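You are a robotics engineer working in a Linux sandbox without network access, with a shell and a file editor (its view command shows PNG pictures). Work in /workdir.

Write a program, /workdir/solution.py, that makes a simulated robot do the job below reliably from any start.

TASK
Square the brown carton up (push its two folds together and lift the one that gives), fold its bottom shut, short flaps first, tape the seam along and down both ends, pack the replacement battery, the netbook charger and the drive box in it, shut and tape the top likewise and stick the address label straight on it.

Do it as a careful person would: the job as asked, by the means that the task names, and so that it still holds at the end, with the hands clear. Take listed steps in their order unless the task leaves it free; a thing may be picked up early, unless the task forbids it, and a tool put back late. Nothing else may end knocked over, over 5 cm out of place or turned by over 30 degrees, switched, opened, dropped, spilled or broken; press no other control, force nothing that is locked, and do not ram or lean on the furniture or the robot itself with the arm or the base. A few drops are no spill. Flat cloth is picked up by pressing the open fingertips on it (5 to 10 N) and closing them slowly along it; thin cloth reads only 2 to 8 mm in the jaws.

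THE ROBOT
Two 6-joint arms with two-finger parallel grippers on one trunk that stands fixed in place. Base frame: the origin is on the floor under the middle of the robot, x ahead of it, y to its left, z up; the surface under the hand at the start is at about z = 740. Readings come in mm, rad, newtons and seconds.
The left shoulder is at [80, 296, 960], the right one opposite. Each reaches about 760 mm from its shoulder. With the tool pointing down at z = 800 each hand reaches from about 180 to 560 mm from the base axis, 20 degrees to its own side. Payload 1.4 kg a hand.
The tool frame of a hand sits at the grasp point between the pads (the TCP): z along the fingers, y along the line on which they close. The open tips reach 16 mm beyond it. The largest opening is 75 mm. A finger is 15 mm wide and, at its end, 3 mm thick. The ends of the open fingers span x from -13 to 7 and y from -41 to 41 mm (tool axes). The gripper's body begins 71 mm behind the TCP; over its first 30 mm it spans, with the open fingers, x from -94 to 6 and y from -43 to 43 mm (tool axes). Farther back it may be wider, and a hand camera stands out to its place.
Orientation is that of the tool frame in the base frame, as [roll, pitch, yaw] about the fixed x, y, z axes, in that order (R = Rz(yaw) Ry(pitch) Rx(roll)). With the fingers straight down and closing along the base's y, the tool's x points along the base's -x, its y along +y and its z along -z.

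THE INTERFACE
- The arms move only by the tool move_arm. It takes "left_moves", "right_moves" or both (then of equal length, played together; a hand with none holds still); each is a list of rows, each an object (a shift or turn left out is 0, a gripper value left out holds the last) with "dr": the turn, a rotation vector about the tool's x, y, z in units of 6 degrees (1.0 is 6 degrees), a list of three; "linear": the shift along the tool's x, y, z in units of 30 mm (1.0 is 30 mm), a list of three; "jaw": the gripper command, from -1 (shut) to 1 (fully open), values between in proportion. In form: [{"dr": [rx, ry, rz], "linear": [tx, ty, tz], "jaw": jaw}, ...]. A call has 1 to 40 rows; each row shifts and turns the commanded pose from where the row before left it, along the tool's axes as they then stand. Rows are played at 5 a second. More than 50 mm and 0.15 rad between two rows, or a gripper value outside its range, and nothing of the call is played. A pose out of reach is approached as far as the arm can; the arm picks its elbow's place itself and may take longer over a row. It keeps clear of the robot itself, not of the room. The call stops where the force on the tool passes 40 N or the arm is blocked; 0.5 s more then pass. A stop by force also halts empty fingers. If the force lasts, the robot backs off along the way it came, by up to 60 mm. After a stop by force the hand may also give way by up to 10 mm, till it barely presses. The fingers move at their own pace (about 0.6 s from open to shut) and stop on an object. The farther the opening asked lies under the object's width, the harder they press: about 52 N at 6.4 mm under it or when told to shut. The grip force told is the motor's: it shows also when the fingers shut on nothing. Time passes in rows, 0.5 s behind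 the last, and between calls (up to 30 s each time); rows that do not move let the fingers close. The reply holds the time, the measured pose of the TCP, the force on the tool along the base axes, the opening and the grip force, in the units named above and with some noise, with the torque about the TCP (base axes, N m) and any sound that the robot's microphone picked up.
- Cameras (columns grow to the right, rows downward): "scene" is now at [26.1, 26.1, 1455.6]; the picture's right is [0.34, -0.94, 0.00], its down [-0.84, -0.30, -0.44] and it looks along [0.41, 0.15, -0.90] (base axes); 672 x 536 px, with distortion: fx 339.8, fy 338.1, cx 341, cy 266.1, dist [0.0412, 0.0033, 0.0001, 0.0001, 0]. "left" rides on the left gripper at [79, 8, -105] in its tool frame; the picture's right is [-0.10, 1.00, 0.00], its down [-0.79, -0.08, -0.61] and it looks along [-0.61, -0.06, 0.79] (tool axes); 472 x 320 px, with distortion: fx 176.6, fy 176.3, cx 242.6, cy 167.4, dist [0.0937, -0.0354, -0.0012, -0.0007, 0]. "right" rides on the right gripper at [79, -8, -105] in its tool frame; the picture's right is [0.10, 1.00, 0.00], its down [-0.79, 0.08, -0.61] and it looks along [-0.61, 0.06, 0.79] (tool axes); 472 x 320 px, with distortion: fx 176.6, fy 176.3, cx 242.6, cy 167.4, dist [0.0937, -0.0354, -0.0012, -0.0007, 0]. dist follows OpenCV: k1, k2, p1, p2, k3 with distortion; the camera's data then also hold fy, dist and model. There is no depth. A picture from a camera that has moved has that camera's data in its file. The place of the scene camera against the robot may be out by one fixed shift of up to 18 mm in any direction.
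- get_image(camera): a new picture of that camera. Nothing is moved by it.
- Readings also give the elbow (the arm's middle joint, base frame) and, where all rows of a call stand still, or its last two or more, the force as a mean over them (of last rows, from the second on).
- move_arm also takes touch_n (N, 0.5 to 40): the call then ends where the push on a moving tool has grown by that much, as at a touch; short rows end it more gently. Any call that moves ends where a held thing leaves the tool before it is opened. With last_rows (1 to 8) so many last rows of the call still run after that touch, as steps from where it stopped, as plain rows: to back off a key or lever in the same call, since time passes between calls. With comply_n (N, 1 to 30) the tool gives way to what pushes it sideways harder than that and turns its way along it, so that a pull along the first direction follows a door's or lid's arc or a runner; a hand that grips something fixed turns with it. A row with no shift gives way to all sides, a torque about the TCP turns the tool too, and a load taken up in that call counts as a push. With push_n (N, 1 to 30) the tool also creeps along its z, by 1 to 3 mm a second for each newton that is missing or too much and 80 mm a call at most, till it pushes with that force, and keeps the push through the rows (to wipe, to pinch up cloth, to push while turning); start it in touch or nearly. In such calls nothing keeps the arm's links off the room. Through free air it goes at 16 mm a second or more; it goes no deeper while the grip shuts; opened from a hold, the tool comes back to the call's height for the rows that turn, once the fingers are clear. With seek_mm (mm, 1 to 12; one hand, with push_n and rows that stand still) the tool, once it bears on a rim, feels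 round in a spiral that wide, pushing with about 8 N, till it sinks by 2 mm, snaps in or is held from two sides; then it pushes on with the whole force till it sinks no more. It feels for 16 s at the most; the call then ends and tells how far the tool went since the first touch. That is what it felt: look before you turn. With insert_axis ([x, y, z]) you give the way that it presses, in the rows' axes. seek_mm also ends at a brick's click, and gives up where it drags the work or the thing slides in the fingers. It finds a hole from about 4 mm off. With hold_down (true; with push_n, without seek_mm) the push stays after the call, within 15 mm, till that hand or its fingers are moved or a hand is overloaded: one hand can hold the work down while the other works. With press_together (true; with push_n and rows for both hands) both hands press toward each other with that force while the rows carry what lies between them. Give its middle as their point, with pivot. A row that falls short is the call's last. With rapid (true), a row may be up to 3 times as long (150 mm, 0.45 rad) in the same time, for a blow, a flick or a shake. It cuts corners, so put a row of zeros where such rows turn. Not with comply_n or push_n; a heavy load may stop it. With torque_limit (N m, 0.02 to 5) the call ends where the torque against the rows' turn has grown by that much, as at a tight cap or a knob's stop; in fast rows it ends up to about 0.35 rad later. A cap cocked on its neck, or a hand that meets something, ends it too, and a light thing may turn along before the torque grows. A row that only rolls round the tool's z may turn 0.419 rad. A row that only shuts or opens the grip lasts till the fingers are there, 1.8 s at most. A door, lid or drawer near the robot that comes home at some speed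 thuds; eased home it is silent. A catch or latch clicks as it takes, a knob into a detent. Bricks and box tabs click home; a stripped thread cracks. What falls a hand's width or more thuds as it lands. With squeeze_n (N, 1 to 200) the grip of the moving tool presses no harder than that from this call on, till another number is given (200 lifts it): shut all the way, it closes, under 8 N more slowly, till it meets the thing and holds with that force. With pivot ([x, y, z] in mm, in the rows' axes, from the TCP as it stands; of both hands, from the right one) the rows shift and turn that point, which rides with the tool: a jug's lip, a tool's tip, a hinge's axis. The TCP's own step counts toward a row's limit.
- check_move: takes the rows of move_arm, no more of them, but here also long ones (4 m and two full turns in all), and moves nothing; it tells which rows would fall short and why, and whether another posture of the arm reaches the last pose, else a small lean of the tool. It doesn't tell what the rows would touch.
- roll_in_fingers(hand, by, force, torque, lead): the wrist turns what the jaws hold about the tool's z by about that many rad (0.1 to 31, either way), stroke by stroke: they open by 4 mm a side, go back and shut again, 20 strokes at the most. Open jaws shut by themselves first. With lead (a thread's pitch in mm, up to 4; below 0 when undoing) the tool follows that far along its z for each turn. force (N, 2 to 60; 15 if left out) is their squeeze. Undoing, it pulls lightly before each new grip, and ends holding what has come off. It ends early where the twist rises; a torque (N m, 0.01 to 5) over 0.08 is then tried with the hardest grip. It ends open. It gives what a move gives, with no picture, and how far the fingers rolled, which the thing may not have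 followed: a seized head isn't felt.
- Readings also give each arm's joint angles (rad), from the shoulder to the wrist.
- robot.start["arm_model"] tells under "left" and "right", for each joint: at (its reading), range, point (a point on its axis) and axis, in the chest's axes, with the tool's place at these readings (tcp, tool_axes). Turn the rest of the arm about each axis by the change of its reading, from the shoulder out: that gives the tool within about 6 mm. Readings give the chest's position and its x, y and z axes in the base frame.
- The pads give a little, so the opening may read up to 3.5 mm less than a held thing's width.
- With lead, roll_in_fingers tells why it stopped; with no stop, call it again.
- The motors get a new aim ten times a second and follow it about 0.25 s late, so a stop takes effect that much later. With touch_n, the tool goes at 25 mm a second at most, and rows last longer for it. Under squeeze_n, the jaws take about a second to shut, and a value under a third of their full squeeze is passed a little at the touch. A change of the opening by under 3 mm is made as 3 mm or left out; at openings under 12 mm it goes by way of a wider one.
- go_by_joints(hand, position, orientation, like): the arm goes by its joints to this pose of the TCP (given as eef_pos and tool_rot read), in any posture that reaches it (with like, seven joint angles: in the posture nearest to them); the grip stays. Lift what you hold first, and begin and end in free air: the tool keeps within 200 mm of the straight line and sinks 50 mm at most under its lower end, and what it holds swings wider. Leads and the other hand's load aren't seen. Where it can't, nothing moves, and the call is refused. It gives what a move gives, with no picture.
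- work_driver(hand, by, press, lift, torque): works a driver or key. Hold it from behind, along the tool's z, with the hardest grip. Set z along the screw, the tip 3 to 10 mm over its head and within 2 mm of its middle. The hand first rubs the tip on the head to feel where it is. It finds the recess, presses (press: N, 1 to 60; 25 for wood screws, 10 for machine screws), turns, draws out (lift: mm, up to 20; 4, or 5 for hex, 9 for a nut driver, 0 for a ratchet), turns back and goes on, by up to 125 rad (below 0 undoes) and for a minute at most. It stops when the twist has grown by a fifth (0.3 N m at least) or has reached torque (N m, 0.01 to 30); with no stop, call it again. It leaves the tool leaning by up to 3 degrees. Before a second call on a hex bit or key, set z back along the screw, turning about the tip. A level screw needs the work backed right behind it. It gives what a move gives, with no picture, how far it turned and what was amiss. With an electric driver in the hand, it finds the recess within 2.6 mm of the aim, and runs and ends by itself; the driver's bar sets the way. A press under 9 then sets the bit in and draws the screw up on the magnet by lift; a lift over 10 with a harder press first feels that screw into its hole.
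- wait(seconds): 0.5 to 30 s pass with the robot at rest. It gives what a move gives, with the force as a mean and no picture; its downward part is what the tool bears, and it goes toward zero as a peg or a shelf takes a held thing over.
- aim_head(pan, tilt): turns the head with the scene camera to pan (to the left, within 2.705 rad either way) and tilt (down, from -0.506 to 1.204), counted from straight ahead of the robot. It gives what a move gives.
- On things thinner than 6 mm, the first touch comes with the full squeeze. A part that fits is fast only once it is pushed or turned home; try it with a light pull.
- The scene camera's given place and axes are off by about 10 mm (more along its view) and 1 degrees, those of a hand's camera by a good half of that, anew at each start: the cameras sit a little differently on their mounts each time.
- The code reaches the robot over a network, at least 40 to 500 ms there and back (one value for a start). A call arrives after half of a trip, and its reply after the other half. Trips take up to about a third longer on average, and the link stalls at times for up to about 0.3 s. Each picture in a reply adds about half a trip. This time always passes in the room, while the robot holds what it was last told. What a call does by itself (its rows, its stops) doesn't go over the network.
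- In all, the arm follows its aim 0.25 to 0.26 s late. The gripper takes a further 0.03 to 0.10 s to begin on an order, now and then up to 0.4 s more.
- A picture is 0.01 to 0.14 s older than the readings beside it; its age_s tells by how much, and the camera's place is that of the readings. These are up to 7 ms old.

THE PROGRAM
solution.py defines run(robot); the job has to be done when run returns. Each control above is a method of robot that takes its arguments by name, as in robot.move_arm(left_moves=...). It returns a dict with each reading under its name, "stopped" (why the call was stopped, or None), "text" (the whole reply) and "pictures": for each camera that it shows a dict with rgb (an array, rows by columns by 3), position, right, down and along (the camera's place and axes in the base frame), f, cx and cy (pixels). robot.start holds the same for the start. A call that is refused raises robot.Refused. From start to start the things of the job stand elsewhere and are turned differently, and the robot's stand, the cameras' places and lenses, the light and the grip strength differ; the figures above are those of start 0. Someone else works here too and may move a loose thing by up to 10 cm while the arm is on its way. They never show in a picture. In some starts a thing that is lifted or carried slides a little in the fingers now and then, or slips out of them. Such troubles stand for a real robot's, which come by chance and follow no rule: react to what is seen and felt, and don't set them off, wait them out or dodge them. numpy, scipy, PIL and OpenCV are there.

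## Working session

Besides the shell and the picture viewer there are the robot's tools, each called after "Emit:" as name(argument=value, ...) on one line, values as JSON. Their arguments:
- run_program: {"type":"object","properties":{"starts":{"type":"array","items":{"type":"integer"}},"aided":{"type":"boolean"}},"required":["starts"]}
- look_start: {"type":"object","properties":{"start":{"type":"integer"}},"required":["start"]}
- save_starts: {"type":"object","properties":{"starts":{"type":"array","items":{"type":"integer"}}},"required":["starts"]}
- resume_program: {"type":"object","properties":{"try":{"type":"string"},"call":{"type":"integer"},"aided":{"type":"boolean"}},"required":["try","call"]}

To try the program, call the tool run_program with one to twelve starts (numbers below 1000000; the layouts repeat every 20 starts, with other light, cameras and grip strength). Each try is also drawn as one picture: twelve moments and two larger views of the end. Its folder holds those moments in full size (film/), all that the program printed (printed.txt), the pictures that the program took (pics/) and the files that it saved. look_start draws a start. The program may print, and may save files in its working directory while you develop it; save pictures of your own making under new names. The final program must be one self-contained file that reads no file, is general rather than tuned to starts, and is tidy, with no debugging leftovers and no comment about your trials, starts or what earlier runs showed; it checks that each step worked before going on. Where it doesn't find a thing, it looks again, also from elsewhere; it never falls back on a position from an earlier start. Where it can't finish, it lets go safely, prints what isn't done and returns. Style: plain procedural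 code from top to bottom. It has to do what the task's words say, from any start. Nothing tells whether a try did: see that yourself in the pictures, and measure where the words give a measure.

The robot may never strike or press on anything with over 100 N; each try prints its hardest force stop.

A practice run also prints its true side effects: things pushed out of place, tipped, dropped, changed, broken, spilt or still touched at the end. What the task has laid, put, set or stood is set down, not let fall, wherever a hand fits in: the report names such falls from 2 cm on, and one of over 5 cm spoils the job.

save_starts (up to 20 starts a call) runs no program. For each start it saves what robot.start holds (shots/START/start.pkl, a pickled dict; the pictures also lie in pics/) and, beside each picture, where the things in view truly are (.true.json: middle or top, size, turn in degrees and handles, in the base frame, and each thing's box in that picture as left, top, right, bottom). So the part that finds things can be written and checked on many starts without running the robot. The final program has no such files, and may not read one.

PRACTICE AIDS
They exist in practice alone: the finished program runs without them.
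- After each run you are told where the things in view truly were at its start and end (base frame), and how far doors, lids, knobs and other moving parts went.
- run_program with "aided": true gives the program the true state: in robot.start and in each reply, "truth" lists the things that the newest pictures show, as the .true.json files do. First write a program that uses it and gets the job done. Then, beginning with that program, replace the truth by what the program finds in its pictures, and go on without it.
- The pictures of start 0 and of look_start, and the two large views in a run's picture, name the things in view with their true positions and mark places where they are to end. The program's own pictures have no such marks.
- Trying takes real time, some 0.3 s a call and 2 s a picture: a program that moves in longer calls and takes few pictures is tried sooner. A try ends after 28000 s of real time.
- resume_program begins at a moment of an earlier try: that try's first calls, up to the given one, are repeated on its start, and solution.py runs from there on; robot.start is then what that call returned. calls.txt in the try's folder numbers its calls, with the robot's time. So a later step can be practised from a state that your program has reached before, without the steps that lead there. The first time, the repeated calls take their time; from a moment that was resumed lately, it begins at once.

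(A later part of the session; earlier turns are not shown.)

Emit:
run_program(starts=[130,131,135,127,129,123,124,126,128,132,134,136], aided=true)

```text
start 130: the program ran to its end; ended at 1963 s after 1014 calls; force stops 0; side effects: none; picture: runs/104_start130/film.png
truly, at the start (base frame, mm): brown carton middle [390.0, 67.0, 742.0], turned -78.0 degrees; replacement battery middle [450.0, 335.0, 749.0], turned -80.0 degrees; brown carton inside top [352.0, 58.0, 813.0], turned -78.0 degrees; netbook charger middle [314.0, 295.0, 754.0], turned 126.0 degrees; drive box middle [581.0, 272.0, 751.0], turned -164.0 degrees; address label middle [601.0, -11.0, 815.0], turned -78.0 degrees; brown carton left bottom flap middle [306.0, 89.0, 748.0], turned to 0.0 degrees (shut 90.0, open 0.0); brown carton left wall middle [382.0, 106.0, 748.0], turned to 2.0 degrees (shut 90.0, open 0.0); brown carton left top flap middle [457.0, 123.0, 748.0], turned to 0.0 degrees (shut 90.0, open 0.0); brown carton front bottom flap middle [311.0, 49.0, 742.0], turned to 0.0 degrees (shut 90.0, open 0.0); folded blue t-shirt middle [413.0, -630.0, 771.0], turned -89.0 degrees; red tape gun middle [541.0, -311.0, 769.0], turned -10.0 degrees; brown carton front top flap middle [470.0, 84.0, 742.0], turned to 0.0 degrees (shut 90.0, open 0.0); brown carton right bottom flap middle [353.0, -126.0, 744.0], turned to -0.0 degrees (shut 90.0, open 0.0); folded grey t-shirt middle [405.0, -638.0, 750.0], turned -91.0 degrees; brown carton back bottom flap middle [341.0, -87.0, 751.0], turned to 0.0 degrees (shut 90.0, open 0.0)
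truly, at the end (base frame, mm): brown carton middle [427.0, 188.0, 787.0], turned -4.0 degrees; address label middle [421.0, 96.0, 835.0], turned -94.0 degrees; folded blue t-shirt middle [413.0, -630.0, 771.0], turned -89.0 degrees; folded grey t-shirt middle [405.0, -638.0, 750.0], turned -91.0 degrees
truly, parts that move: brown carton left bottom flap turns from 90 (shut) to 0 (open) degrees: 0 at the start, -2.6 to 149.9 on the way, 89.7 at the end; brown carton left wall turns from 90 (shut) to 0 (open) degrees: 2 at the start, 2 to 135 on the way, 88.1 at the end; brown carton left top flap turns from 90 (shut) to 0 (open) degrees: 0 at the start, -3.9 to 146.7 on the way, 90 at the end; brown carton front bottom flap turns from 90 (shut) to 0 (open) degrees: 0 at the start, -1.5 to 90.4 on the way, 90 at the end; brown carton front top flap turns from 90 (shut) to 0 (open) degrees: 0 at the start, 0 to 90.4 on the way, 90.2 at the end; brown carton right bottom flap turns from 90 (shut) to 0 (open) degrees: -0 at the start, -0 to 150.6 on the way, 89.7 at the end; brown carton back bottom flap turns from 90 (shut) to 0 (open) degrees: 0 at the start, -11.5 to 90.4 on the way, 90 at the end; brown carton right wall turns from 90 (shut) to 0 (open) degrees: 2 at the start, 2 to 135 on the way, 87.3 at the end
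1014 The carton is done

start 131: the program ran to its end; ended at 1338 s after 659 calls; force stops 0; side effects: none; picture: runs/104_start131/film.png
truly, at the start (base frame, mm): brown carton middle [479.0, -156.0, 742.0], turned -94.0 degrees; replacement battery middle [404.0, 262.0, 749.0], turned -84.0 degrees; brown carton inside top [440.0, -153.0, 813.0], turned -94.0 degrees; netbook charger middle [456.0, 55.0, 754.0], turned -30.0 degrees; drive box middle [546.0, 187.0, 751.0], turned 164.0 degrees; address label middle [663.0, -297.0, 815.0], turned -96.0 degrees; brown carton front bottom flap middle [398.0, -150.0, 742.0], turned to 0.0 degrees (shut 90.0, open 0.0); brown carton back bottom flap middle [389.0, -290.0, 751.0], turned to 0.0 degrees (shut 90.0, open 0.0); brown carton left bottom flap middle [404.0, -111.0, 748.0], turned to 0.0 degrees (shut 90.0, open 0.0); brown carton back wall middle [470.0, -295.0, 751.0], turned to 178.0 degrees (shut 90.0, open 0.0); brown carton left wall middle [482.0, -116.0, 748.0], turned to 2.0 degrees (shut 90.0, open 0.0); brown carton front top flap middle [560.0, -161.0, 742.0], turned to 0.0 degrees (shut 90.0, open 0.0); brown carton back top flap middle [551.0, -300.0, 751.0], turned to 0.0 degrees (shut 90.0, open 0.0); brown carton left top flap middle [559.0, -120.0, 748.0], turned to 0.0 degrees (shut 90.0, open 0.0); red tape gun middle [517.0, -503.0, 769.0], turned 7.0 degrees; label feeder middle [689.0, -300.0, 777.0], turned -96.0 degrees
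truly, at the end (base frame, mm): brown carton middle [439.0, 71.0, 856.0], turned -3.0 degrees; replacement battery middle [490.0, -321.0, 749.0], turned -146.0 degrees; brown carton inside top [443.0, 142.0, 896.0], turned -3.0 degrees; netbook charger middle [297.0, -175.0, 754.0], turned -91.0 degrees; drive box middle [319.0, -320.0, 751.0], turned 103.0 degrees; address label middle [663.0, -297.0, 815.0], turned -96.0 degrees
truly, parts that move: brown carton front bottom flap turns from 90 (shut) to 0 (open) degrees: 0 at the start, -2.4 to 90.3 on the way, 52 at the end; brown carton back bottom flap turns from 90 (shut) to 0 (open) degrees: 0 at the start, -11.1 to 90.3 on the way, 51.9 at the end; brown carton left bottom flap turns from 90 (shut) to 0 (open) degrees: 0 at the start, -1.1 to 150.5 on the way, 89.7 at the end; brown carton back wall turns from 90 (shut) to 0 (open) degrees: 178 at the start, 45 to 178 on the way, 92.5 at the end; brown carton left wall turns from 90 (shut) to 0 (open) degrees: 2 at the start, 2 to 135 on the way, 87.2 at the end; brown carton front top flap turns from 90 (shut) to 0 (open) degrees: 0 at the start, -0.4 to 3.9 on the way, 1.3 at the end; brown carton back top flap turns from 90 (shut) to 0 (open) degrees: 0 at the start, 0 to 1.5 on the way, 0.8 at the end; brown carton left top flap turns from 90 (shut) to 0 (open) degrees: 0 at the start, 0 to 1.5 on the way, 1.2 at the end
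593 Trouble: the right arm finds no free way
620 Trouble: the right arm finds no free way
647 Trouble: the right arm finds no free way
659 Not done 7 tape the bottom

start 135: the program ran to its end; ended at 2307 s after 1055 calls; force stops 0; side effects: none; picture: runs/104_start135/film.png
truly, at the start (base frame, mm): brown carton middle [450.0, -11.0, 742.0], turned -76.0 degrees; replacement battery middle [418.0, 206.0, 749.0], turned -160.0 degrees; brown carton inside top [412.0, -20.0, 813.0], turned -76.0 degrees; netbook charger middle [306.0, 412.0, 754.0], turned -66.0 degrees; drive box middle [632.0, 93.0, 751.0], turned 71.0 degrees; address label middle [698.0, -142.0, 815.0], turned -93.0 degrees; brown carton back bottom flap middle [404.0, -166.0, 751.0], turned to 0.0 degrees (shut 90.0, open 0.0); brown carton front bottom flap middle [371.0, -30.0, 742.0], turned to 0.0 degrees (shut 90.0, open 0.0); brown carton left bottom flap middle [366.0, 10.0, 748.0], turned to 0.0 degrees (shut 90.0, open 0.0); brown carton back wall middle [483.0, -147.0, 751.0], turned to 178.0 degrees (shut 90.0, open 0.0); brown carton left wall middle [441.0, 28.0, 748.0], turned to 2.0 degrees (shut 90.0, open 0.0); red tape gun middle [438.0, -338.0, 769.0], turned 11.0 degrees; brown carton back top flap middle [562.0, -128.0, 751.0], turned to 0.0 degrees (shut 90.0, open 0.0); brown carton front top flap middle [530.0, 8.0, 742.0], turned to 0.0 degrees (shut 90.0, open 0.0); brown carton left top flap middle [516.0, 46.0, 748.0], turned to 0.0 degrees (shut 90.0, open 0.0)
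truly, at the end (base frame, mm): brown carton middle [412.0, 22.0, 787.0], turned 165.0 degrees; address label middle [424.0, 69.0, 835.0], turned -105.0 degrees; folded blue t-shirt middle [413.0, -680.0, 771.0], turned -89.0 degrees; folded grey t-shirt middle [405.0, -688.0, 750.0], turned -91.0 degrees
truly, parts that move: brown carton back bottom flap turns from 90 (shut) to 0 (open) degrees: 0 at the start, -14.8 to 90.3 on the way, 90 at the end; brown carton front bottom flap turns from 90 (shut) to 0 (open) degrees: 0 at the start, -7.5 to 90.4 on the way, 90 at the end; brown carton left bottom flap turns from 90 (shut) to 0 (open) degrees: 0 at the start, 0 to 149.3 on the way, 89.7 at the end; brown carton back wall turns from 90 (shut) to 0 (open) degrees: 178 at the start, 45 to 178 on the way, 91.9 at the end; brown carton left wall turns from 90 (shut) to 0 (open) degrees: 2 at the start, 2 to 135 on the way, 88.1 at the end; brown carton back top flap turns from 90 (shut) to 0 (open) degrees: 0 at the start, -10.4 to 90.3 on the way, 90.2 at the end; brown carton front top flap turns from 90 (shut) to 0 (open) degrees: 0 at the start, -1.6 to 90.4 on the way, 90.3 at the end; brown carton left top flap turns from 90 (shut) to 0 (open) degrees: 0 at the start, -1.5 to 146.7 on the way, 90 at the end
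1055 The carton is done

start 127: the program ran to its end; ended at 2277 s after 1042 calls; force stops 0; side effects: none; picture: runs/104_start127/film.png
truly, at the start (base frame, mm): brown carton middle [362.0, -119.0, 742.0], turned -90.0 degrees; replacement battery middle [343.0, 239.0, 749.0], turned -1.0 degrees; brown carton inside top [323.0, -119.0, 813.0], turned -90.0 degrees; netbook charger middle [376.0, 96.0, 754.0], turned -121.0 degrees; drive box middle [497.0, 57.0, 751.0], turned 52.0 degrees; address label middle [672.0, -232.0, 815.0], turned -109.0 degrees; brown carton left bottom flap middle [285.0, -79.0, 748.0], turned to 0.0 degrees (shut 90.0, open 0.0); brown carton left wall middle [363.0, -79.0, 748.0], turned to 2.0 degrees (shut 90.0, open 0.0); brown carton front bottom flap middle [281.0, -119.0, 742.0], turned to 0.0 degrees (shut 90.0, open 0.0); brown carton back bottom flap middle [280.0, -259.0, 751.0], turned to 0.0 degrees (shut 90.0, open 0.0); brown carton left top flap middle [440.0, -80.0, 748.0], turned to 0.0 degrees (shut 90.0, open 0.0); brown carton back wall middle [362.0, -259.0, 751.0], turned to 178.0 degrees (shut 90.0, open 0.0); brown carton front top flap middle [444.0, -120.0, 742.0], turned to 0.0 degrees (shut 90.0, open 0.0); brown carton back top flap middle [443.0, -260.0, 751.0], turned to 0.0 degrees (shut 90.0, open 0.0); carton leaflet middle [725.0, 79.0, 873.0], turned -91.0 degrees
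truly, at the end (base frame, mm): brown carton middle [211.0, 124.0, 788.0], turned 67.0 degrees; replacement battery middle [321.0, 80.0, 756.0], turned 67.0 degrees; brown carton inside top [277.0, 96.0, 748.0], turned 67.0 degrees; netbook charger middle [291.0, 155.0, 761.0], turned 68.0 degrees; drive box middle [239.0, 69.0, 758.0], turned -112.0 degrees; address label middle [672.0, -232.0, 815.0], turned -109.0 degrees; folded blue t-shirt middle [363.0, -780.0, 771.0], turned -89.0 degrees
truly, parts that move: brown carton left bottom flap turns from 90 (shut) to 0 (open) degrees: 0 at the start, 0 to 151.5 on the way, 89.7 at the end; brown carton left wall turns from 90 (shut) to 0 (open) degrees: 2 at the start, 2 to 135 on the way, 87.3 at the end; brown carton front bottom flap turns from 90 (shut) to 0 (open) degrees: 0 at the start, -0.8 to 90.4 on the way, 89.9 at the end; brown carton back bottom flap turns from 90 (shut) to 0 (open) degrees: 0 at the start, -8.9 to 90.4 on the way, 89.9 at the end; brown carton left top flap turns from 90 (shut) to 0 (open) degrees: 0 at the start, -6.2 to 146.9 on the way, 88 at the end; brown carton back wall turns from 90 (shut) to 0 (open) degrees: 178 at the start, 45 to 178 on the way, 92.7 at the end; brown carton front top flap turns from 90 (shut) to 0 (open) degrees: 0 at the start, -6.4 to 1.4 on the way, -1.5 at the end; brown carton back top flap turns from 90 (shut) to 0 (open) degrees: 0 at the start, -5.5 to 2.6 on the way, -1.7 at the end
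860 Trouble: the carton could not be slid to its place
950 Trouble: the carton could not be slid to its place
1042 Trouble: the carton could not be slid to its place
1042 Not done 12 fold the top's long flaps

start 129: the program ran to its end; ended at 2162 s after 1092 calls; force stops 0; side effects: none; picture: runs/104_start129/film.png
truly, at the start (base frame, mm): replacement battery middle [461.0, 287.0, 749.0], turned 60.0 degrees; brown carton inside top [251.0, -25.0, 813.0], turned -73.0 degrees; netbook charger middle [324.0, 166.0, 754.0], turned -153.0 degrees; drive box middle [512.0, -49.0, 751.0], turned 77.0 degrees; address label middle [616.0, -285.0, 815.0], turned -80.0 degrees; brown carton left top flap middle [351.0, 48.0, 748.0], turned to 0.0 degrees (shut 90.0, open 0.0); brown carton left wall middle [277.0, 25.0, 748.0], turned to 2.0 degrees (shut 90.0, open 0.0); brown carton front top flap middle [366.0, 11.0, 742.0], turned to 0.0 degrees (shut 90.0, open 0.0); brown carton left bottom flap middle [203.0, 2.0, 748.0], turned to 0.0 degrees (shut 90.0, open 0.0); brown carton back bottom flap middle [253.0, -171.0, 751.0], turned to 0.0 degrees (shut 90.0, open 0.0); brown carton front bottom flap middle [211.0, -38.0, 742.0], turned to 0.0 degrees (shut 90.0, open 0.0); brown carton back wall middle [331.0, -147.0, 751.0], turned to 178.0 degrees (shut 90.0, open 0.0); brown carton back top flap middle [408.0, -123.0, 751.0], turned to 0.0 degrees (shut 90.0, open 0.0)
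truly, at the end (base frame, mm): brown carton middle [399.0, 10.0, 787.0], turned 164.0 degrees; address label middle [408.0, 64.0, 835.0], turned -107.0 degrees; folded blue t-shirt middle [363.0, -780.0, 771.0], turned -89.0 degrees; folded grey t-shirt middle [355.0, -788.0, 750.0], turned -91.0 degrees
truly, parts that move: brown carton left top flap turns from 90 (shut) to 0 (open) degrees: 0 at the start, -18.2 to 141.3 on the way, 90 at the end; brown carton left wall turns from 90 (shut) to 0 (open) degrees: 2 at the start, 2 to 135 on the way, 88.4 at the end; brown carton front top flap turns from 90 (shut) to 0 (open) degrees: 0 at the start, -1.7 to 90.4 on the way, 90.3 at the end; brown carton left bottom flap turns from 90 (shut) to 0 (open) degrees: 0 at the start, -0.1 to 149.6 on the way, 89.7 at the end; brown carton back bottom flap turns from 90 (shut) to 0 (open) degrees: 0 at the start, -10.5 to 90.3 on the way, 90 at the end; brown carton front bottom flap turns from 90 (shut) to 0 (open) degrees: 0 at the start, -0.2 to 90.4 on the way, 90 at the end; brown carton back wall turns from 90 (shut) to 0 (open) degrees: 178 at the start, 45 to 178 on the way, 91.6 at the end; brown carton back top flap turns from 90 (shut) to 0 (open) degrees: 0 at the start, -10.8 to 90.3 on the way, 90.2 at the end
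1092 The carton is done

start 123: the program ran to its end; ended at 2683 s after 1135 calls; force stops 0; side effects: none; picture: runs/104_start123/film.png
truly, at the start (base frame, mm): brown carton middle [420.0, -30.0, 742.0], turned -90.0 degrees; replacement battery middle [490.0, 289.0, 749.0], turned -27.0 degrees; brown carton inside top [380.0, -30.0, 813.0], turned -90.0 degrees; netbook charger middle [488.0, 151.0, 754.0], turned -9.0 degrees; drive box middle [614.0, 28.0, 751.0], turned 123.0 degrees; address label middle [650.0, -190.0, 815.0], turned -90.0 degrees; brown carton back bottom flap middle [339.0, -170.0, 751.0], turned to 0.0 degrees (shut 90.0, open 0.0); brown carton front bottom flap middle [339.0, -30.0, 742.0], turned to 0.0 degrees (shut 90.0, open 0.0); brown carton left bottom flap middle [343.0, 10.0, 748.0], turned to 0.0 degrees (shut 90.0, open 0.0); brown carton back wall middle [420.0, -170.0, 751.0], turned to 178.0 degrees (shut 90.0, open 0.0); brown carton left wall middle [420.0, 10.0, 748.0], turned to 2.0 degrees (shut 90.0, open 0.0); brown carton back top flap middle [501.0, -170.0, 751.0], turned to 0.0 degrees (shut 90.0, open 0.0); brown carton front top flap middle [501.0, -30.0, 742.0], turned to 0.0 degrees (shut 90.0, open 0.0); brown carton left top flap middle [497.0, 10.0, 748.0], turned to 0.0 degrees (shut 90.0, open 0.0); red tape gun middle [464.0, -406.0, 769.0], turned 10.0 degrees; label feeder middle [676.0, -190.0, 777.0], turned -90.0 degrees
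truly, at the end (base frame, mm): brown carton middle [404.0, 13.0, 787.0], turned 165.0 degrees; address label middle [422.0, 65.0, 835.0], turned -106.0 degrees; folded blue t-shirt middle [413.0, -730.0, 771.0], turned -89.0 degrees; folded grey t-shirt middle [405.0, -738.0, 750.0], turned -91.0 degrees
truly, parts that move: brown carton back bottom flap turns from 90 (shut) to 0 (open) degrees: 0 at the start, -11.1 to 90.4 on the way, 90 at the end; brown carton front bottom flap turns from 90 (shut) to 0 (open) degrees: 0 at the start, -2.3 to 90.4 on the way, 90 at the end; brown carton left bottom flap turns from 90 (shut) to 0 (open) degrees: 0 at the start, -0.4 to 151.1 on the way, 89.7 at the end; brown carton back wall turns from 90 (shut) to 0 (open) degrees: 178 at the start, 45 to 178 on the way, 91.6 at the end; brown carton left wall turns from 90 (shut) to 0 (open) degrees: 2 at the start, 2 to 135 on the way, 88.4 at the end; brown carton back top flap turns from 90 (shut) to 0 (open) degrees: 0 at the start, -10.5 to 90.3 on the way, 90.2 at the end; brown carton front top flap turns from 90 (shut) to 0 (open) degrees: 0 at the start, -0.8 to 90.4 on the way, 90.3 at the end; brown carton left top flap turns from 90 (shut) to 0 (open) degrees: 0 at the start, -1.6 to 146.8 on the way, 89.9 at the end
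394 Trouble: the gun slipped out of the hand
1135 The carton is done

start 124: the program ran to its end; ended at 2091 s after 1029 calls; force stops 0; side effects: none; picture: runs/104_start124/film.png
truly, at the start (base frame, mm): brown carton middle [258.0, -77.0, 742.0], turned -65.0 degrees; replacement battery middle [287.0, 257.0, 749.0], turned -142.0 degrees; brown carton inside top [222.0, -94.0, 813.0], turned -65.0 degrees; netbook charger middle [301.0, 116.0, 754.0], turned -121.0 degrees; drive box middle [479.0, 121.0, 751.0], turned -20.0 degrees; address label middle [578.0, -246.0, 815.0], turned -94.0 degrees; brown carton left top flap middle [311.0, -7.0, 748.0], turned to 0.0 degrees (shut 90.0, open 0.0); brown carton back wall middle [318.0, -203.0, 751.0], turned to 178.0 degrees (shut 90.0, open 0.0); brown carton front top flap middle [331.0, -42.0, 742.0], turned to 0.0 degrees (shut 90.0, open 0.0); brown carton left wall middle [241.0, -40.0, 748.0], turned to 2.0 degrees (shut 90.0, open 0.0); brown carton back top flap middle [391.0, -168.0, 751.0], turned to 0.0 degrees (shut 90.0, open 0.0); brown carton back bottom flap middle [244.0, -238.0, 751.0], turned to 0.0 degrees (shut 90.0, open 0.0); brown carton front bottom flap middle [184.0, -111.0, 742.0], turned to 0.0 degrees (shut 90.0, open 0.0); brown carton left bottom flap middle [171.0, -74.0, 748.0], turned to 0.0 degrees (shut 90.0, open 0.0); label feeder middle [604.0, -248.0, 777.0], turned -94.0 degrees; carton leaflet middle [709.0, 70.0, 873.0], turned -90.0 degrees
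truly, at the end (base frame, mm): brown carton middle [425.0, 51.0, 787.0], turned -15.0 degrees; address label middle [402.0, -41.0, 835.0], turned -105.0 degrees; folded blue t-shirt middle [313.0, -780.0, 771.0], turned -89.0 degrees; red tape gun middle [438.0, -473.0, 769.0], turned -2.0 degrees; folded grey t-shirt middle [305.0, -788.0, 750.0], turned -91.0 degrees
truly, parts that move: brown carton left top flap turns from 90 (shut) to 0 (open) degrees: 0 at the start, -1.5 to 146.7 on the way, 90 at the end; brown carton back wall turns from 90 (shut) to 0 (open) degrees: 178 at the start, 45 to 178 on the way, 92 at the end; brown carton front top flap turns from 90 (shut) to 0 (open) degrees: 0 at the start, -0.7 to 90.3 on the way, 90.2 at the end; brown carton left wall turns from 90 (shut) to 0 (open) degrees: 2 at the start, 2 to 135 on the way, 88 at the end; brown carton back top flap turns from 90 (shut) to 0 (open) degrees: 0 at the start, -11.3 to 90.3 on the way, 90.3 at the end; brown carton back bottom flap turns from 90 (shut) to 0 (open) degrees: 0 at the start, -10.3 to 90.4 on the way, 90 at the end; brown carton front bottom flap turns from 90 (shut) to 0 (open) degrees: 0 at the start, -0.9 to 90.3 on the way, 90 at the end; brown carton left bottom flap turns from 90 (shut) to 0 (open) degrees: 0 at the start, -1.5 to 149.8 on the way, 89.7 at the end
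1029 The carton is done

start 126: the program ran to its end; ended at 2204 s after 1118 calls; force stops 0; side effects: none; picture: runs/104_start126/film.png
truly, at the start (base frame, mm): brown carton middle [403.0, -139.0, 742.0], turned -86.0 degrees; replacement battery middle [514.0, 214.0, 749.0], turned -147.0 degrees; brown carton inside top [364.0, -142.0, 813.0], turned -86.0 degrees; netbook charger middle [635.0, -60.0, 754.0], turned -18.0 degrees; drive box middle [589.0, 70.0, 751.0], turned 74.0 degrees; address label middle [612.0, -298.0, 815.0], turned -111.0 degrees; brown carton back bottom flap middle [333.0, -285.0, 751.0], turned to 0.0 degrees (shut 90.0, open 0.0); brown carton back wall middle [414.0, -279.0, 751.0], turned to 178.0 degrees (shut 90.0, open 0.0); brown carton front bottom flap middle [322.0, -146.0, 742.0], turned to 0.0 degrees (shut 90.0, open 0.0); brown carton left bottom flap middle [323.0, -105.0, 748.0], turned to 0.0 degrees (shut 90.0, open 0.0); brown carton left wall middle [400.0, -99.0, 748.0], turned to 2.0 degrees (shut 90.0, open 0.0); brown carton back top flap middle [495.0, -272.0, 751.0], turned to 0.0 degrees (shut 90.0, open 0.0); brown carton front top flap middle [484.0, -133.0, 742.0], turned to 0.0 degrees (shut 90.0, open 0.0); brown carton left top flap middle [477.0, -93.0, 748.0], turned to 0.0 degrees (shut 90.0, open 0.0); label feeder middle [636.0, -308.0, 777.0], turned -111.0 degrees; red tape gun middle [488.0, -522.0, 769.0], turned 16.0 degrees
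truly, at the end (base frame, mm): brown carton middle [446.0, 186.0, 787.0], turned -10.0 degrees; address label middle [433.0, 93.0, 835.0], turned -99.0 degrees
truly, parts that move: brown carton back bottom flap turns from 90 (shut) to 0 (open) degrees: 0 at the start, -7.9 to 90.4 on the way, 90 at the end; brown carton back wall turns from 90 (shut) to 0 (open) degrees: 178 at the start, 45 to 178 on the way, 91.2 at the end; brown carton front bottom flap turns from 90 (shut) to 0 (open) degrees: 0 at the start, -1.7 to 90.4 on the way, 90 at the end; brown carton left bottom flap turns from 90 (shut) to 0 (open) degrees: 0 at the start, 0 to 149.6 on the way, 89.7 at the end; brown carton left wall turns from 90 (shut) to 0 (open) degrees: 2 at the start, 2 to 135 on the way, 88.8 at the end; brown carton back top flap turns from 90 (shut) to 0 (open) degrees: 0 at the start, -9.4 to 90.3 on the way, 90.3 at the end; brown carton front top flap turns from 90 (shut) to 0 (open) degrees: 0 at the start, -0.5 to 90.3 on the way, 90.2 at the end; brown carton left top flap turns from 90 (shut) to 0 (open) degrees: 0 at the start, -1.4 to 146.7 on the way, 90 at the end
646 Trouble: the battery could not be packed
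1118 The carton is done

start 128: the program ran to its end; ended at 2093 s after 1075 calls; force stops 0; side effects: none; picture: runs/104_start128/film.png
truly, at the start (base frame, mm): brown carton middle [313.0, -17.0, 742.0], turned -113.0 degrees; replacement battery middle [404.0, 261.0, 749.0], turned 4.0 degrees; brown carton inside top [277.0, -1.0, 813.0], turned -113.0 degrees; netbook charger middle [545.0, 170.0, 754.0], turned 39.0 degrees; drive box middle [316.0, 173.0, 751.0], turned -10.0 degrees; address label middle [574.0, -155.0, 815.0], turned -109.0 degrees; brown carton front top flap middle [388.0, -49.0, 742.0], turned to 0.0 degrees (shut 90.0, open 0.0); brown carton left wall middle [329.0, 20.0, 748.0], turned to 2.0 degrees (shut 90.0, open 0.0); brown carton back wall middle [258.0, -145.0, 751.0], turned to 178.0 degrees (shut 90.0, open 0.0); brown carton left top flap middle [400.0, -11.0, 748.0], turned to 0.0 degrees (shut 90.0, open 0.0); brown carton back top flap middle [332.0, -178.0, 751.0], turned to 0.0 degrees (shut 90.0, open 0.0); brown carton front bottom flap middle [239.0, 15.0, 742.0], turned to 0.0 degrees (shut 90.0, open 0.0); brown carton left bottom flap middle [258.0, 51.0, 748.0], turned to 0.0 degrees (shut 90.0, open 0.0); brown carton back bottom flap middle [183.0, -113.0, 751.0], turned to 0.0 degrees (shut 90.0, open 0.0); label feeder middle [599.0, -163.0, 777.0], turned -109.0 degrees; red tape gun middle [395.0, -389.0, 769.0], turned 19.0 degrees
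truly, at the end (base frame, mm): address label middle [420.0, 56.0, 835.0], turned -105.0 degrees; folded blue t-shirt middle [313.0, -680.0, 771.0], turned -89.0 degrees; folded grey t-shirt middle [305.0, -688.0, 750.0], turned -91.0 degrees
truly, parts that move: brown carton front top flap turns from 90 (shut) to 0 (open) degrees: 0 at the start, -0.9 to 90.3 on the way, 90.2 at the end; brown carton left wall turns from 90 (shut) to 0 (open) degrees: 2 at the start, 2 to 135 on the way, 88.2 at the end; brown carton back wall turns from 90 (shut) to 0 (open) degrees: 178 at the start, 45 to 178 on the way, 91.8 at the end; brown carton left top flap turns from 90 (shut) to 0 (open) degrees: 0 at the start, -1.7 to 146.8 on the way, 90 at the end; brown carton back top flap turns from 90 (shut) to 0 (open) degrees: 0 at the start, -9.4 to 90.4 on the way, 90.3 at the end; brown carton front bottom flap turns from 90 (shut) to 0 (open) degrees: 0 at the start, -0.1 to 90.4 on the way, 90 at the end; brown carton left bottom flap turns from 90 (shut) to 0 (open) degrees: 0 at the start, -0.8 to 149.2 on the way, 89.7 at the end; brown carton back bottom flap turns from 90 (shut) to 0 (open) degrees: 0 at the start, -11.2 to 90.4 on the way, 90 at the end
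128 Trouble: the drive box slipped out of the hand
1075 The carton is done

start 132: the program ran to its end; ended at 1838 s after 815 calls; force stops 0; side effects: none; picture: runs/104_start132/film.png
truly, at the start (base frame, mm): brown carton middle [286.0, 37.0, 742.0], turned -103.0 degrees; replacement battery middle [292.0, 344.0, 749.0], turned 177.0 degrees; brown carton inside top [248.0, 46.0, 813.0], turned -103.0 degrees; netbook charger middle [341.0, 240.0, 754.0], turned -108.0 degrees; drive box middle [503.0, 83.0, 751.0], turned 93.0 degrees; address label middle [524.0, -120.0, 815.0], turned -107.0 degrees; brown carton back wall middle [256.0, -99.0, 751.0], turned to 178.0 degrees (shut 90.0, open 0.0); brown carton back top flap middle [335.0, -117.0, 751.0], turned to 0.0 degrees (shut 90.0, open 0.0); brown carton back bottom flap middle [176.0, -81.0, 751.0], turned to 0.0 degrees (shut 90.0, open 0.0); brown carton left wall middle [295.0, 77.0, 748.0], turned to 2.0 degrees (shut 90.0, open 0.0); brown carton front top flap middle [366.0, 20.0, 742.0], turned to 0.0 degrees (shut 90.0, open 0.0); brown carton front bottom flap middle [207.0, 55.0, 742.0], turned to 0.0 degrees (shut 90.0, open 0.0); brown carton left top flap middle [371.0, 60.0, 748.0], turned to 0.0 degrees (shut 90.0, open 0.0); brown carton left bottom flap middle [220.0, 94.0, 748.0], turned to 0.0 degrees (shut 90.0, open 0.0); label feeder middle [549.0, -128.0, 777.0], turned -107.0 degrees; red tape gun middle [363.0, -343.0, 769.0], turned -2.0 degrees
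truly, at the end (base frame, mm): brown carton middle [314.0, -3.0, 885.0], turned -19.0 degrees; replacement battery middle [320.0, 427.0, 749.0], turned -169.0 degrees; brown carton inside top [327.0, 34.0, 814.0], turned -19.0 degrees; netbook charger middle [269.0, 290.0, 754.0], turned -110.0 degrees; drive box middle [519.0, 332.0, 751.0], turned 93.0 degrees; address label middle [524.0, -120.0, 815.0], turned -107.0 degrees; folded blue t-shirt middle [313.0, -630.0, 771.0], turned -89.0 degrees; folded grey t-shirt middle [305.0, -638.0, 750.0], turned -91.0 degrees; red tape gun middle [339.0, -369.0, 769.0], turned 38.0 degrees
truly, parts that move: brown carton back wall turns from 90 (shut) to 0 (open) degrees: 178 at the start, 45 to 178 on the way, 92.7 at the end; brown carton back top flap turns from 90 (shut) to 0 (open) degrees: 0 at the start, -6.3 to 2.3 on the way, 1.2 at the end; brown carton back bottom flap turns from 90 (shut) to 0 (open) degrees: 0 at the start, -9.6 to 90.4 on the way, 90.3 at the end; brown carton left wall turns from 90 (shut) to 0 (open) degrees: 2 at the start, 2 to 135 on the way, 87.3 at the end; brown carton front top flap turns from 90 (shut) to 0 (open) degrees: 0 at the start, -1.4 to 7.6 on the way, 1 at the end; brown carton front bottom flap turns from 90 (shut) to 0 (open) degrees: 0 at the start, -1.2 to 90.4 on the way, 90.2 at the end; brown carton left top flap turns from 90 (shut) to 0 (open) degrees: 0 at the start, 0 to 2.2 on the way, 1.1 at the end; brown carton left bottom flap turns from 90 (shut) to 0 (open) degrees: 0 at the start, -2 to 149.5 on the way, 90 at the end
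241 Trouble: the jaws missed or lost the carton's flap
772 Trouble: the jaws missed or lost the carton's flap
791 Trouble: the jaws missed or lost the carton's flap
813 Trouble: the carton is not to be seen
815 Not done 9 stand it upright

start 134: the program ran to its end; ended at 2396 s after 1114 calls; force stops 0; side effects: none; picture: runs/104_start134/film.png
truly, at the start (base frame, mm): brown carton middle [320.0, 70.0, 742.0], turned -90.0 degrees; replacement battery middle [511.0, 298.0, 749.0], turned -144.0 degrees; brown carton inside top [280.0, 70.0, 813.0], turned -90.0 degrees; netbook charger middle [235.0, 308.0, 754.0], turned 162.0 degrees; drive box middle [510.0, 169.0, 751.0], turned -165.0 degrees; address label middle [550.0, -90.0, 815.0], turned -90.0 degrees; brown carton back bottom flap middle [239.0, -70.0, 751.0], turned to 0.0 degrees (shut 90.0, open 0.0); brown carton back wall middle [320.0, -70.0, 751.0], turned to 178.0 degrees (shut 90.0, open 0.0); brown carton left wall middle [320.0, 110.0, 748.0], turned to 2.0 degrees (shut 90.0, open 0.0); brown carton left bottom flap middle [243.0, 110.0, 748.0], turned to 0.0 degrees (shut 90.0, open 0.0); brown carton left top flap middle [397.0, 110.0, 748.0], turned to 0.0 degrees (shut 90.0, open 0.0); brown carton back top flap middle [401.0, -70.0, 751.0], turned to 0.0 degrees (shut 90.0, open 0.0); brown carton front bottom flap middle [239.0, 70.0, 742.0], turned to 0.0 degrees (shut 90.0, open 0.0); brown carton front top flap middle [401.0, 70.0, 742.0], turned to 0.0 degrees (shut 90.0, open 0.0); red tape gun middle [364.0, -306.0, 769.0], turned 10.0 degrees; label feeder middle [576.0, -90.0, 777.0], turned -90.0 degrees
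truly, at the end (base frame, mm): brown carton middle [426.0, 41.0, 787.0], turned 164.0 degrees; address label middle [438.0, 97.0, 836.0], turned -106.0 degrees; folded blue t-shirt middle [313.0, -630.0, 771.0], turned -89.0 degrees; folded grey t-shirt middle [305.0, -638.0, 750.0], turned -91.0 degrees
truly, parts that move: brown carton back bottom flap turns from 90 (shut) to 0 (open) degrees: 0 at the start, -17.1 to 90.4 on the way, 90 at the end; brown carton back wall turns from 90 (shut) to 0 (open) degrees: 178 at the start, 45 to 178 on the way, 91.4 at the end; brown carton left wall turns from 90 (shut) to 0 (open) degrees: 2 at the start, 2 to 135 on the way, 88.6 at the end; brown carton left bottom flap turns from 90 (shut) to 0 (open) degrees: 0 at the start, -1.6 to 150.7 on the way, 89.7 at the end; brown carton left top flap turns from 90 (shut) to 0 (open) degrees: 0 at the start, 0 to 146.7 on the way, 90 at the end; brown carton back top flap turns from 90 (shut) to 0 (open) degrees: 0 at the start, -10.8 to 90.3 on the way, 90.2 at the end; brown carton front bottom flap turns from 90 (shut) to 0 (open) degrees: 0 at the start, -0.9 to 90.4 on the way, 90 at the end; brown carton front top flap turns from 90 (shut) to 0 (open) degrees: 0 at the start, -2 to 90.4 on the way, 90.3 at the end
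503 Trouble: the tape did not stick all the way
1114 The carton is done

start 136: the program ran to its end; ended at 2281 s after 1136 calls; force stops 0; side effects: none; picture: runs/104_start136/film.png
truly, at the start (base frame, mm): brown carton middle [353.0, -77.0, 742.0], turned -89.0 degrees; replacement battery middle [551.0, 205.0, 749.0], turned -134.0 degrees; brown carton inside top [313.0, -78.0, 813.0], turned -89.0 degrees; netbook charger middle [356.0, 208.0, 754.0], turned -80.0 degrees; drive box middle [559.0, -105.0, 751.0], turned -162.0 degrees; address label middle [652.0, -252.0, 815.0], turned -109.0 degrees; brown carton back bottom flap middle [274.0, -218.0, 751.0], turned to 0.0 degrees (shut 90.0, open 0.0); brown carton back wall middle [355.0, -217.0, 751.0], turned to 178.0 degrees (shut 90.0, open 0.0); brown carton front bottom flap middle [272.0, -78.0, 742.0], turned to 0.0 degrees (shut 90.0, open 0.0); brown carton left bottom flap middle [275.0, -38.0, 748.0], turned to 0.0 degrees (shut 90.0, open 0.0); brown carton left wall middle [352.0, -37.0, 748.0], turned to 2.0 degrees (shut 90.0, open 0.0); brown carton back top flap middle [437.0, -215.0, 751.0], turned to 0.0 degrees (shut 90.0, open 0.0); brown carton front top flap middle [434.0, -75.0, 742.0], turned to 0.0 degrees (shut 90.0, open 0.0); brown carton left top flap middle [430.0, -35.0, 748.0], turned to 0.0 degrees (shut 90.0, open 0.0)
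truly, at the end (base frame, mm): brown carton middle [396.0, -1.0, 787.0], turned 159.0 degrees; address label middle [414.0, 49.0, 835.0], turned -111.0 degrees; folded blue t-shirt middle [413.0, -780.0, 771.0], turned -89.0 degrees
truly, parts that move: brown carton back bottom flap turns from 90 (shut) to 0 (open) degrees: 0 at the start, -9.7 to 90.3 on the way, 90 at the end; brown carton back wall turns from 90 (shut) to 0 (open) degrees: 178 at the start, 45 to 178 on the way, 91.9 at the end; brown carton front bottom flap turns from 90 (shut) to 0 (open) degrees: 0 at the start, -1.2 to 90.4 on the way, 90 at the end; brown carton left bottom flap turns from 90 (shut) to 0 (open) degrees: 0 at the start, 0 to 150.5 on the way, 89.7 at the end; brown carton left wall turns from 90 (shut) to 0 (open) degrees: 2 at the start, 2 to 135 on the way, 88.1 at the end; brown carton back top flap turns from 90 (shut) to 0 (open) degrees: 0 at the start, -8.5 to 90.3 on the way, 90.2 at the end; brown carton front top flap turns from 90 (shut) to 0 (open) degrees: 0 at the start, -0.8 to 90.4 on the way, 90.3 at the end; brown carton left top flap turns from 90 (shut) to 0 (open) degrees: 0 at the start, -9.5 to 146.8 on the way, 90 at the end
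907 Trouble: a long flap did not go down
1136 The carton is done
```

```bash
cd /workdir
sed -n '/===== 6/,$p' runs/104_start131/log.txt | cut -c1-220 | head -90
```

```text
===== 6 lay the tape gun ready t 1148.0
   fit leaflet scene 0.70 [818.1  12.5 -87.5]
   fit carton scene 0.62 0.62 0.62 [455.3 146.8  -3.3 161.   90.   87.3  48.4  50.5   2.2]
ready [ 529.  -505.2    7.5] [ 514.  -505.2   37.5] 20.5048624201744
turn gun [ 529.  -505.2    7.5] [ 514.  -505.2   37.5] [ 49.6  58.4  38.9  16.5 -78.9 -77.8 -80.7 -84.4]
   at r p [ 483.6 -534.3  767.1] err [-1.2  1.5 -1.9] [0.3 0.2 0. ] felt [-0.1 -0.1  0.6] F [-9.  4.  0.] w 50.4
take gun right 22.0
   in hand gun ('right',) [1.] [-1.3 -0.2  0.2  0.2  0.  -0.4]
#578  gun true [503.0, -507.0, 769.0] 36.0 0 mine [ 516.  -506.    36.2]
#579 done c [449. 144. 856.] -3.0 n [   0    0 -100] bbf:51 fbf:52 lw:87
== checkpoint 7 call 579
===== 7 tape the bottom t 1196.5
   fit leaflet scene 0.70 [817.9  12.4 -87.5]
   fit carton scene 0.61 0.61 0.60 [455.5 146.7  -3.  161.   91.9  88.5  48.7  50.2   2.3]
   fit gun right 0.62 0.60 0.63 [ 511.9 -505.1   36.9]
   at r p [ 493.3 -542.   768.6] err [ 1.   0.3 -0.4] [ 0.   0.2 -0.1] felt [ 0.1 -0.   0.2] F [ 1. -1.  2.] w 49.7
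take gun right 21.7
Trouble: the right arm finds no free way
   in hand gun ('right',) [0.8] [-0.7  0.1  7.2 -0.2  4.   0. ]
   fit gun right 0.64 [ 510.6 -506.5   37.4]
#605  gun true [502.0, -506.0, 769.0] 37.0 0 mine [ 510.6 -506.5   37.4]
   fit leaflet scene 0.70 [818.   12.5 -87.5]
   fit carton scene 0.56 0.56 0.56 [456.2 146.1 176.7 161.   91.1  91.5  50.   49.6   2.3]
   fit gun right 0.68 [ 511.6 -503.1   37.7]
   at r p [ 491.8 -539.4  765.2] err [-0.7  1.2 -3.8] [0.4 0.2 0. ] felt [-0.6 -0.4  1.1] F [-3.  2.  2.] w 49.7
take gun right 21.7
Trouble: the right arm finds no free way
   in hand gun ('right',) [0.8] [-1.6  0.2 10.4 -0.1  4.2  0.2]
   fit gun right 0.62 0.62 0.62 [ 510.7 -505.7   38.1]
#632  gun true [502.0, -505.0, 769.0] 37.0 0 mine [ 510.7 -505.7   38.1]
   fit leaflet scene 0.70 [818.1  12.5 -87.5]
   fit carton scene 0.62 0.62 0.62 [456.2 146.6 176.9 161.   90.6  92.8  50.2  48.8   2.6]
   fit gun right 0.63 0.63 0.66 [ 510.9 -505.3   38. ]
   at r p [ 489.5 -541.9  763.9] err [-2.5  1.  -5.1] [ 0.5  0.5 -0.2] felt [-0.5 -0.3  1.3] F [-2.  0.  2.] w 49.7
take gun right 22.0
Trouble: the right arm finds no free way
   in hand gun ('right',) [0.9] [-2.8  0.2  8.8 -0.1  4.3  0.2]
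   fit gun right 0.59 0.59 0.57 [ 509.1 -505.8   36.7]
#658  gun true [501.0, -505.0, 769.0] 36.0 0 mine [ 509.1 -505.8   36.7]
Not done 7 tape the bottom
```

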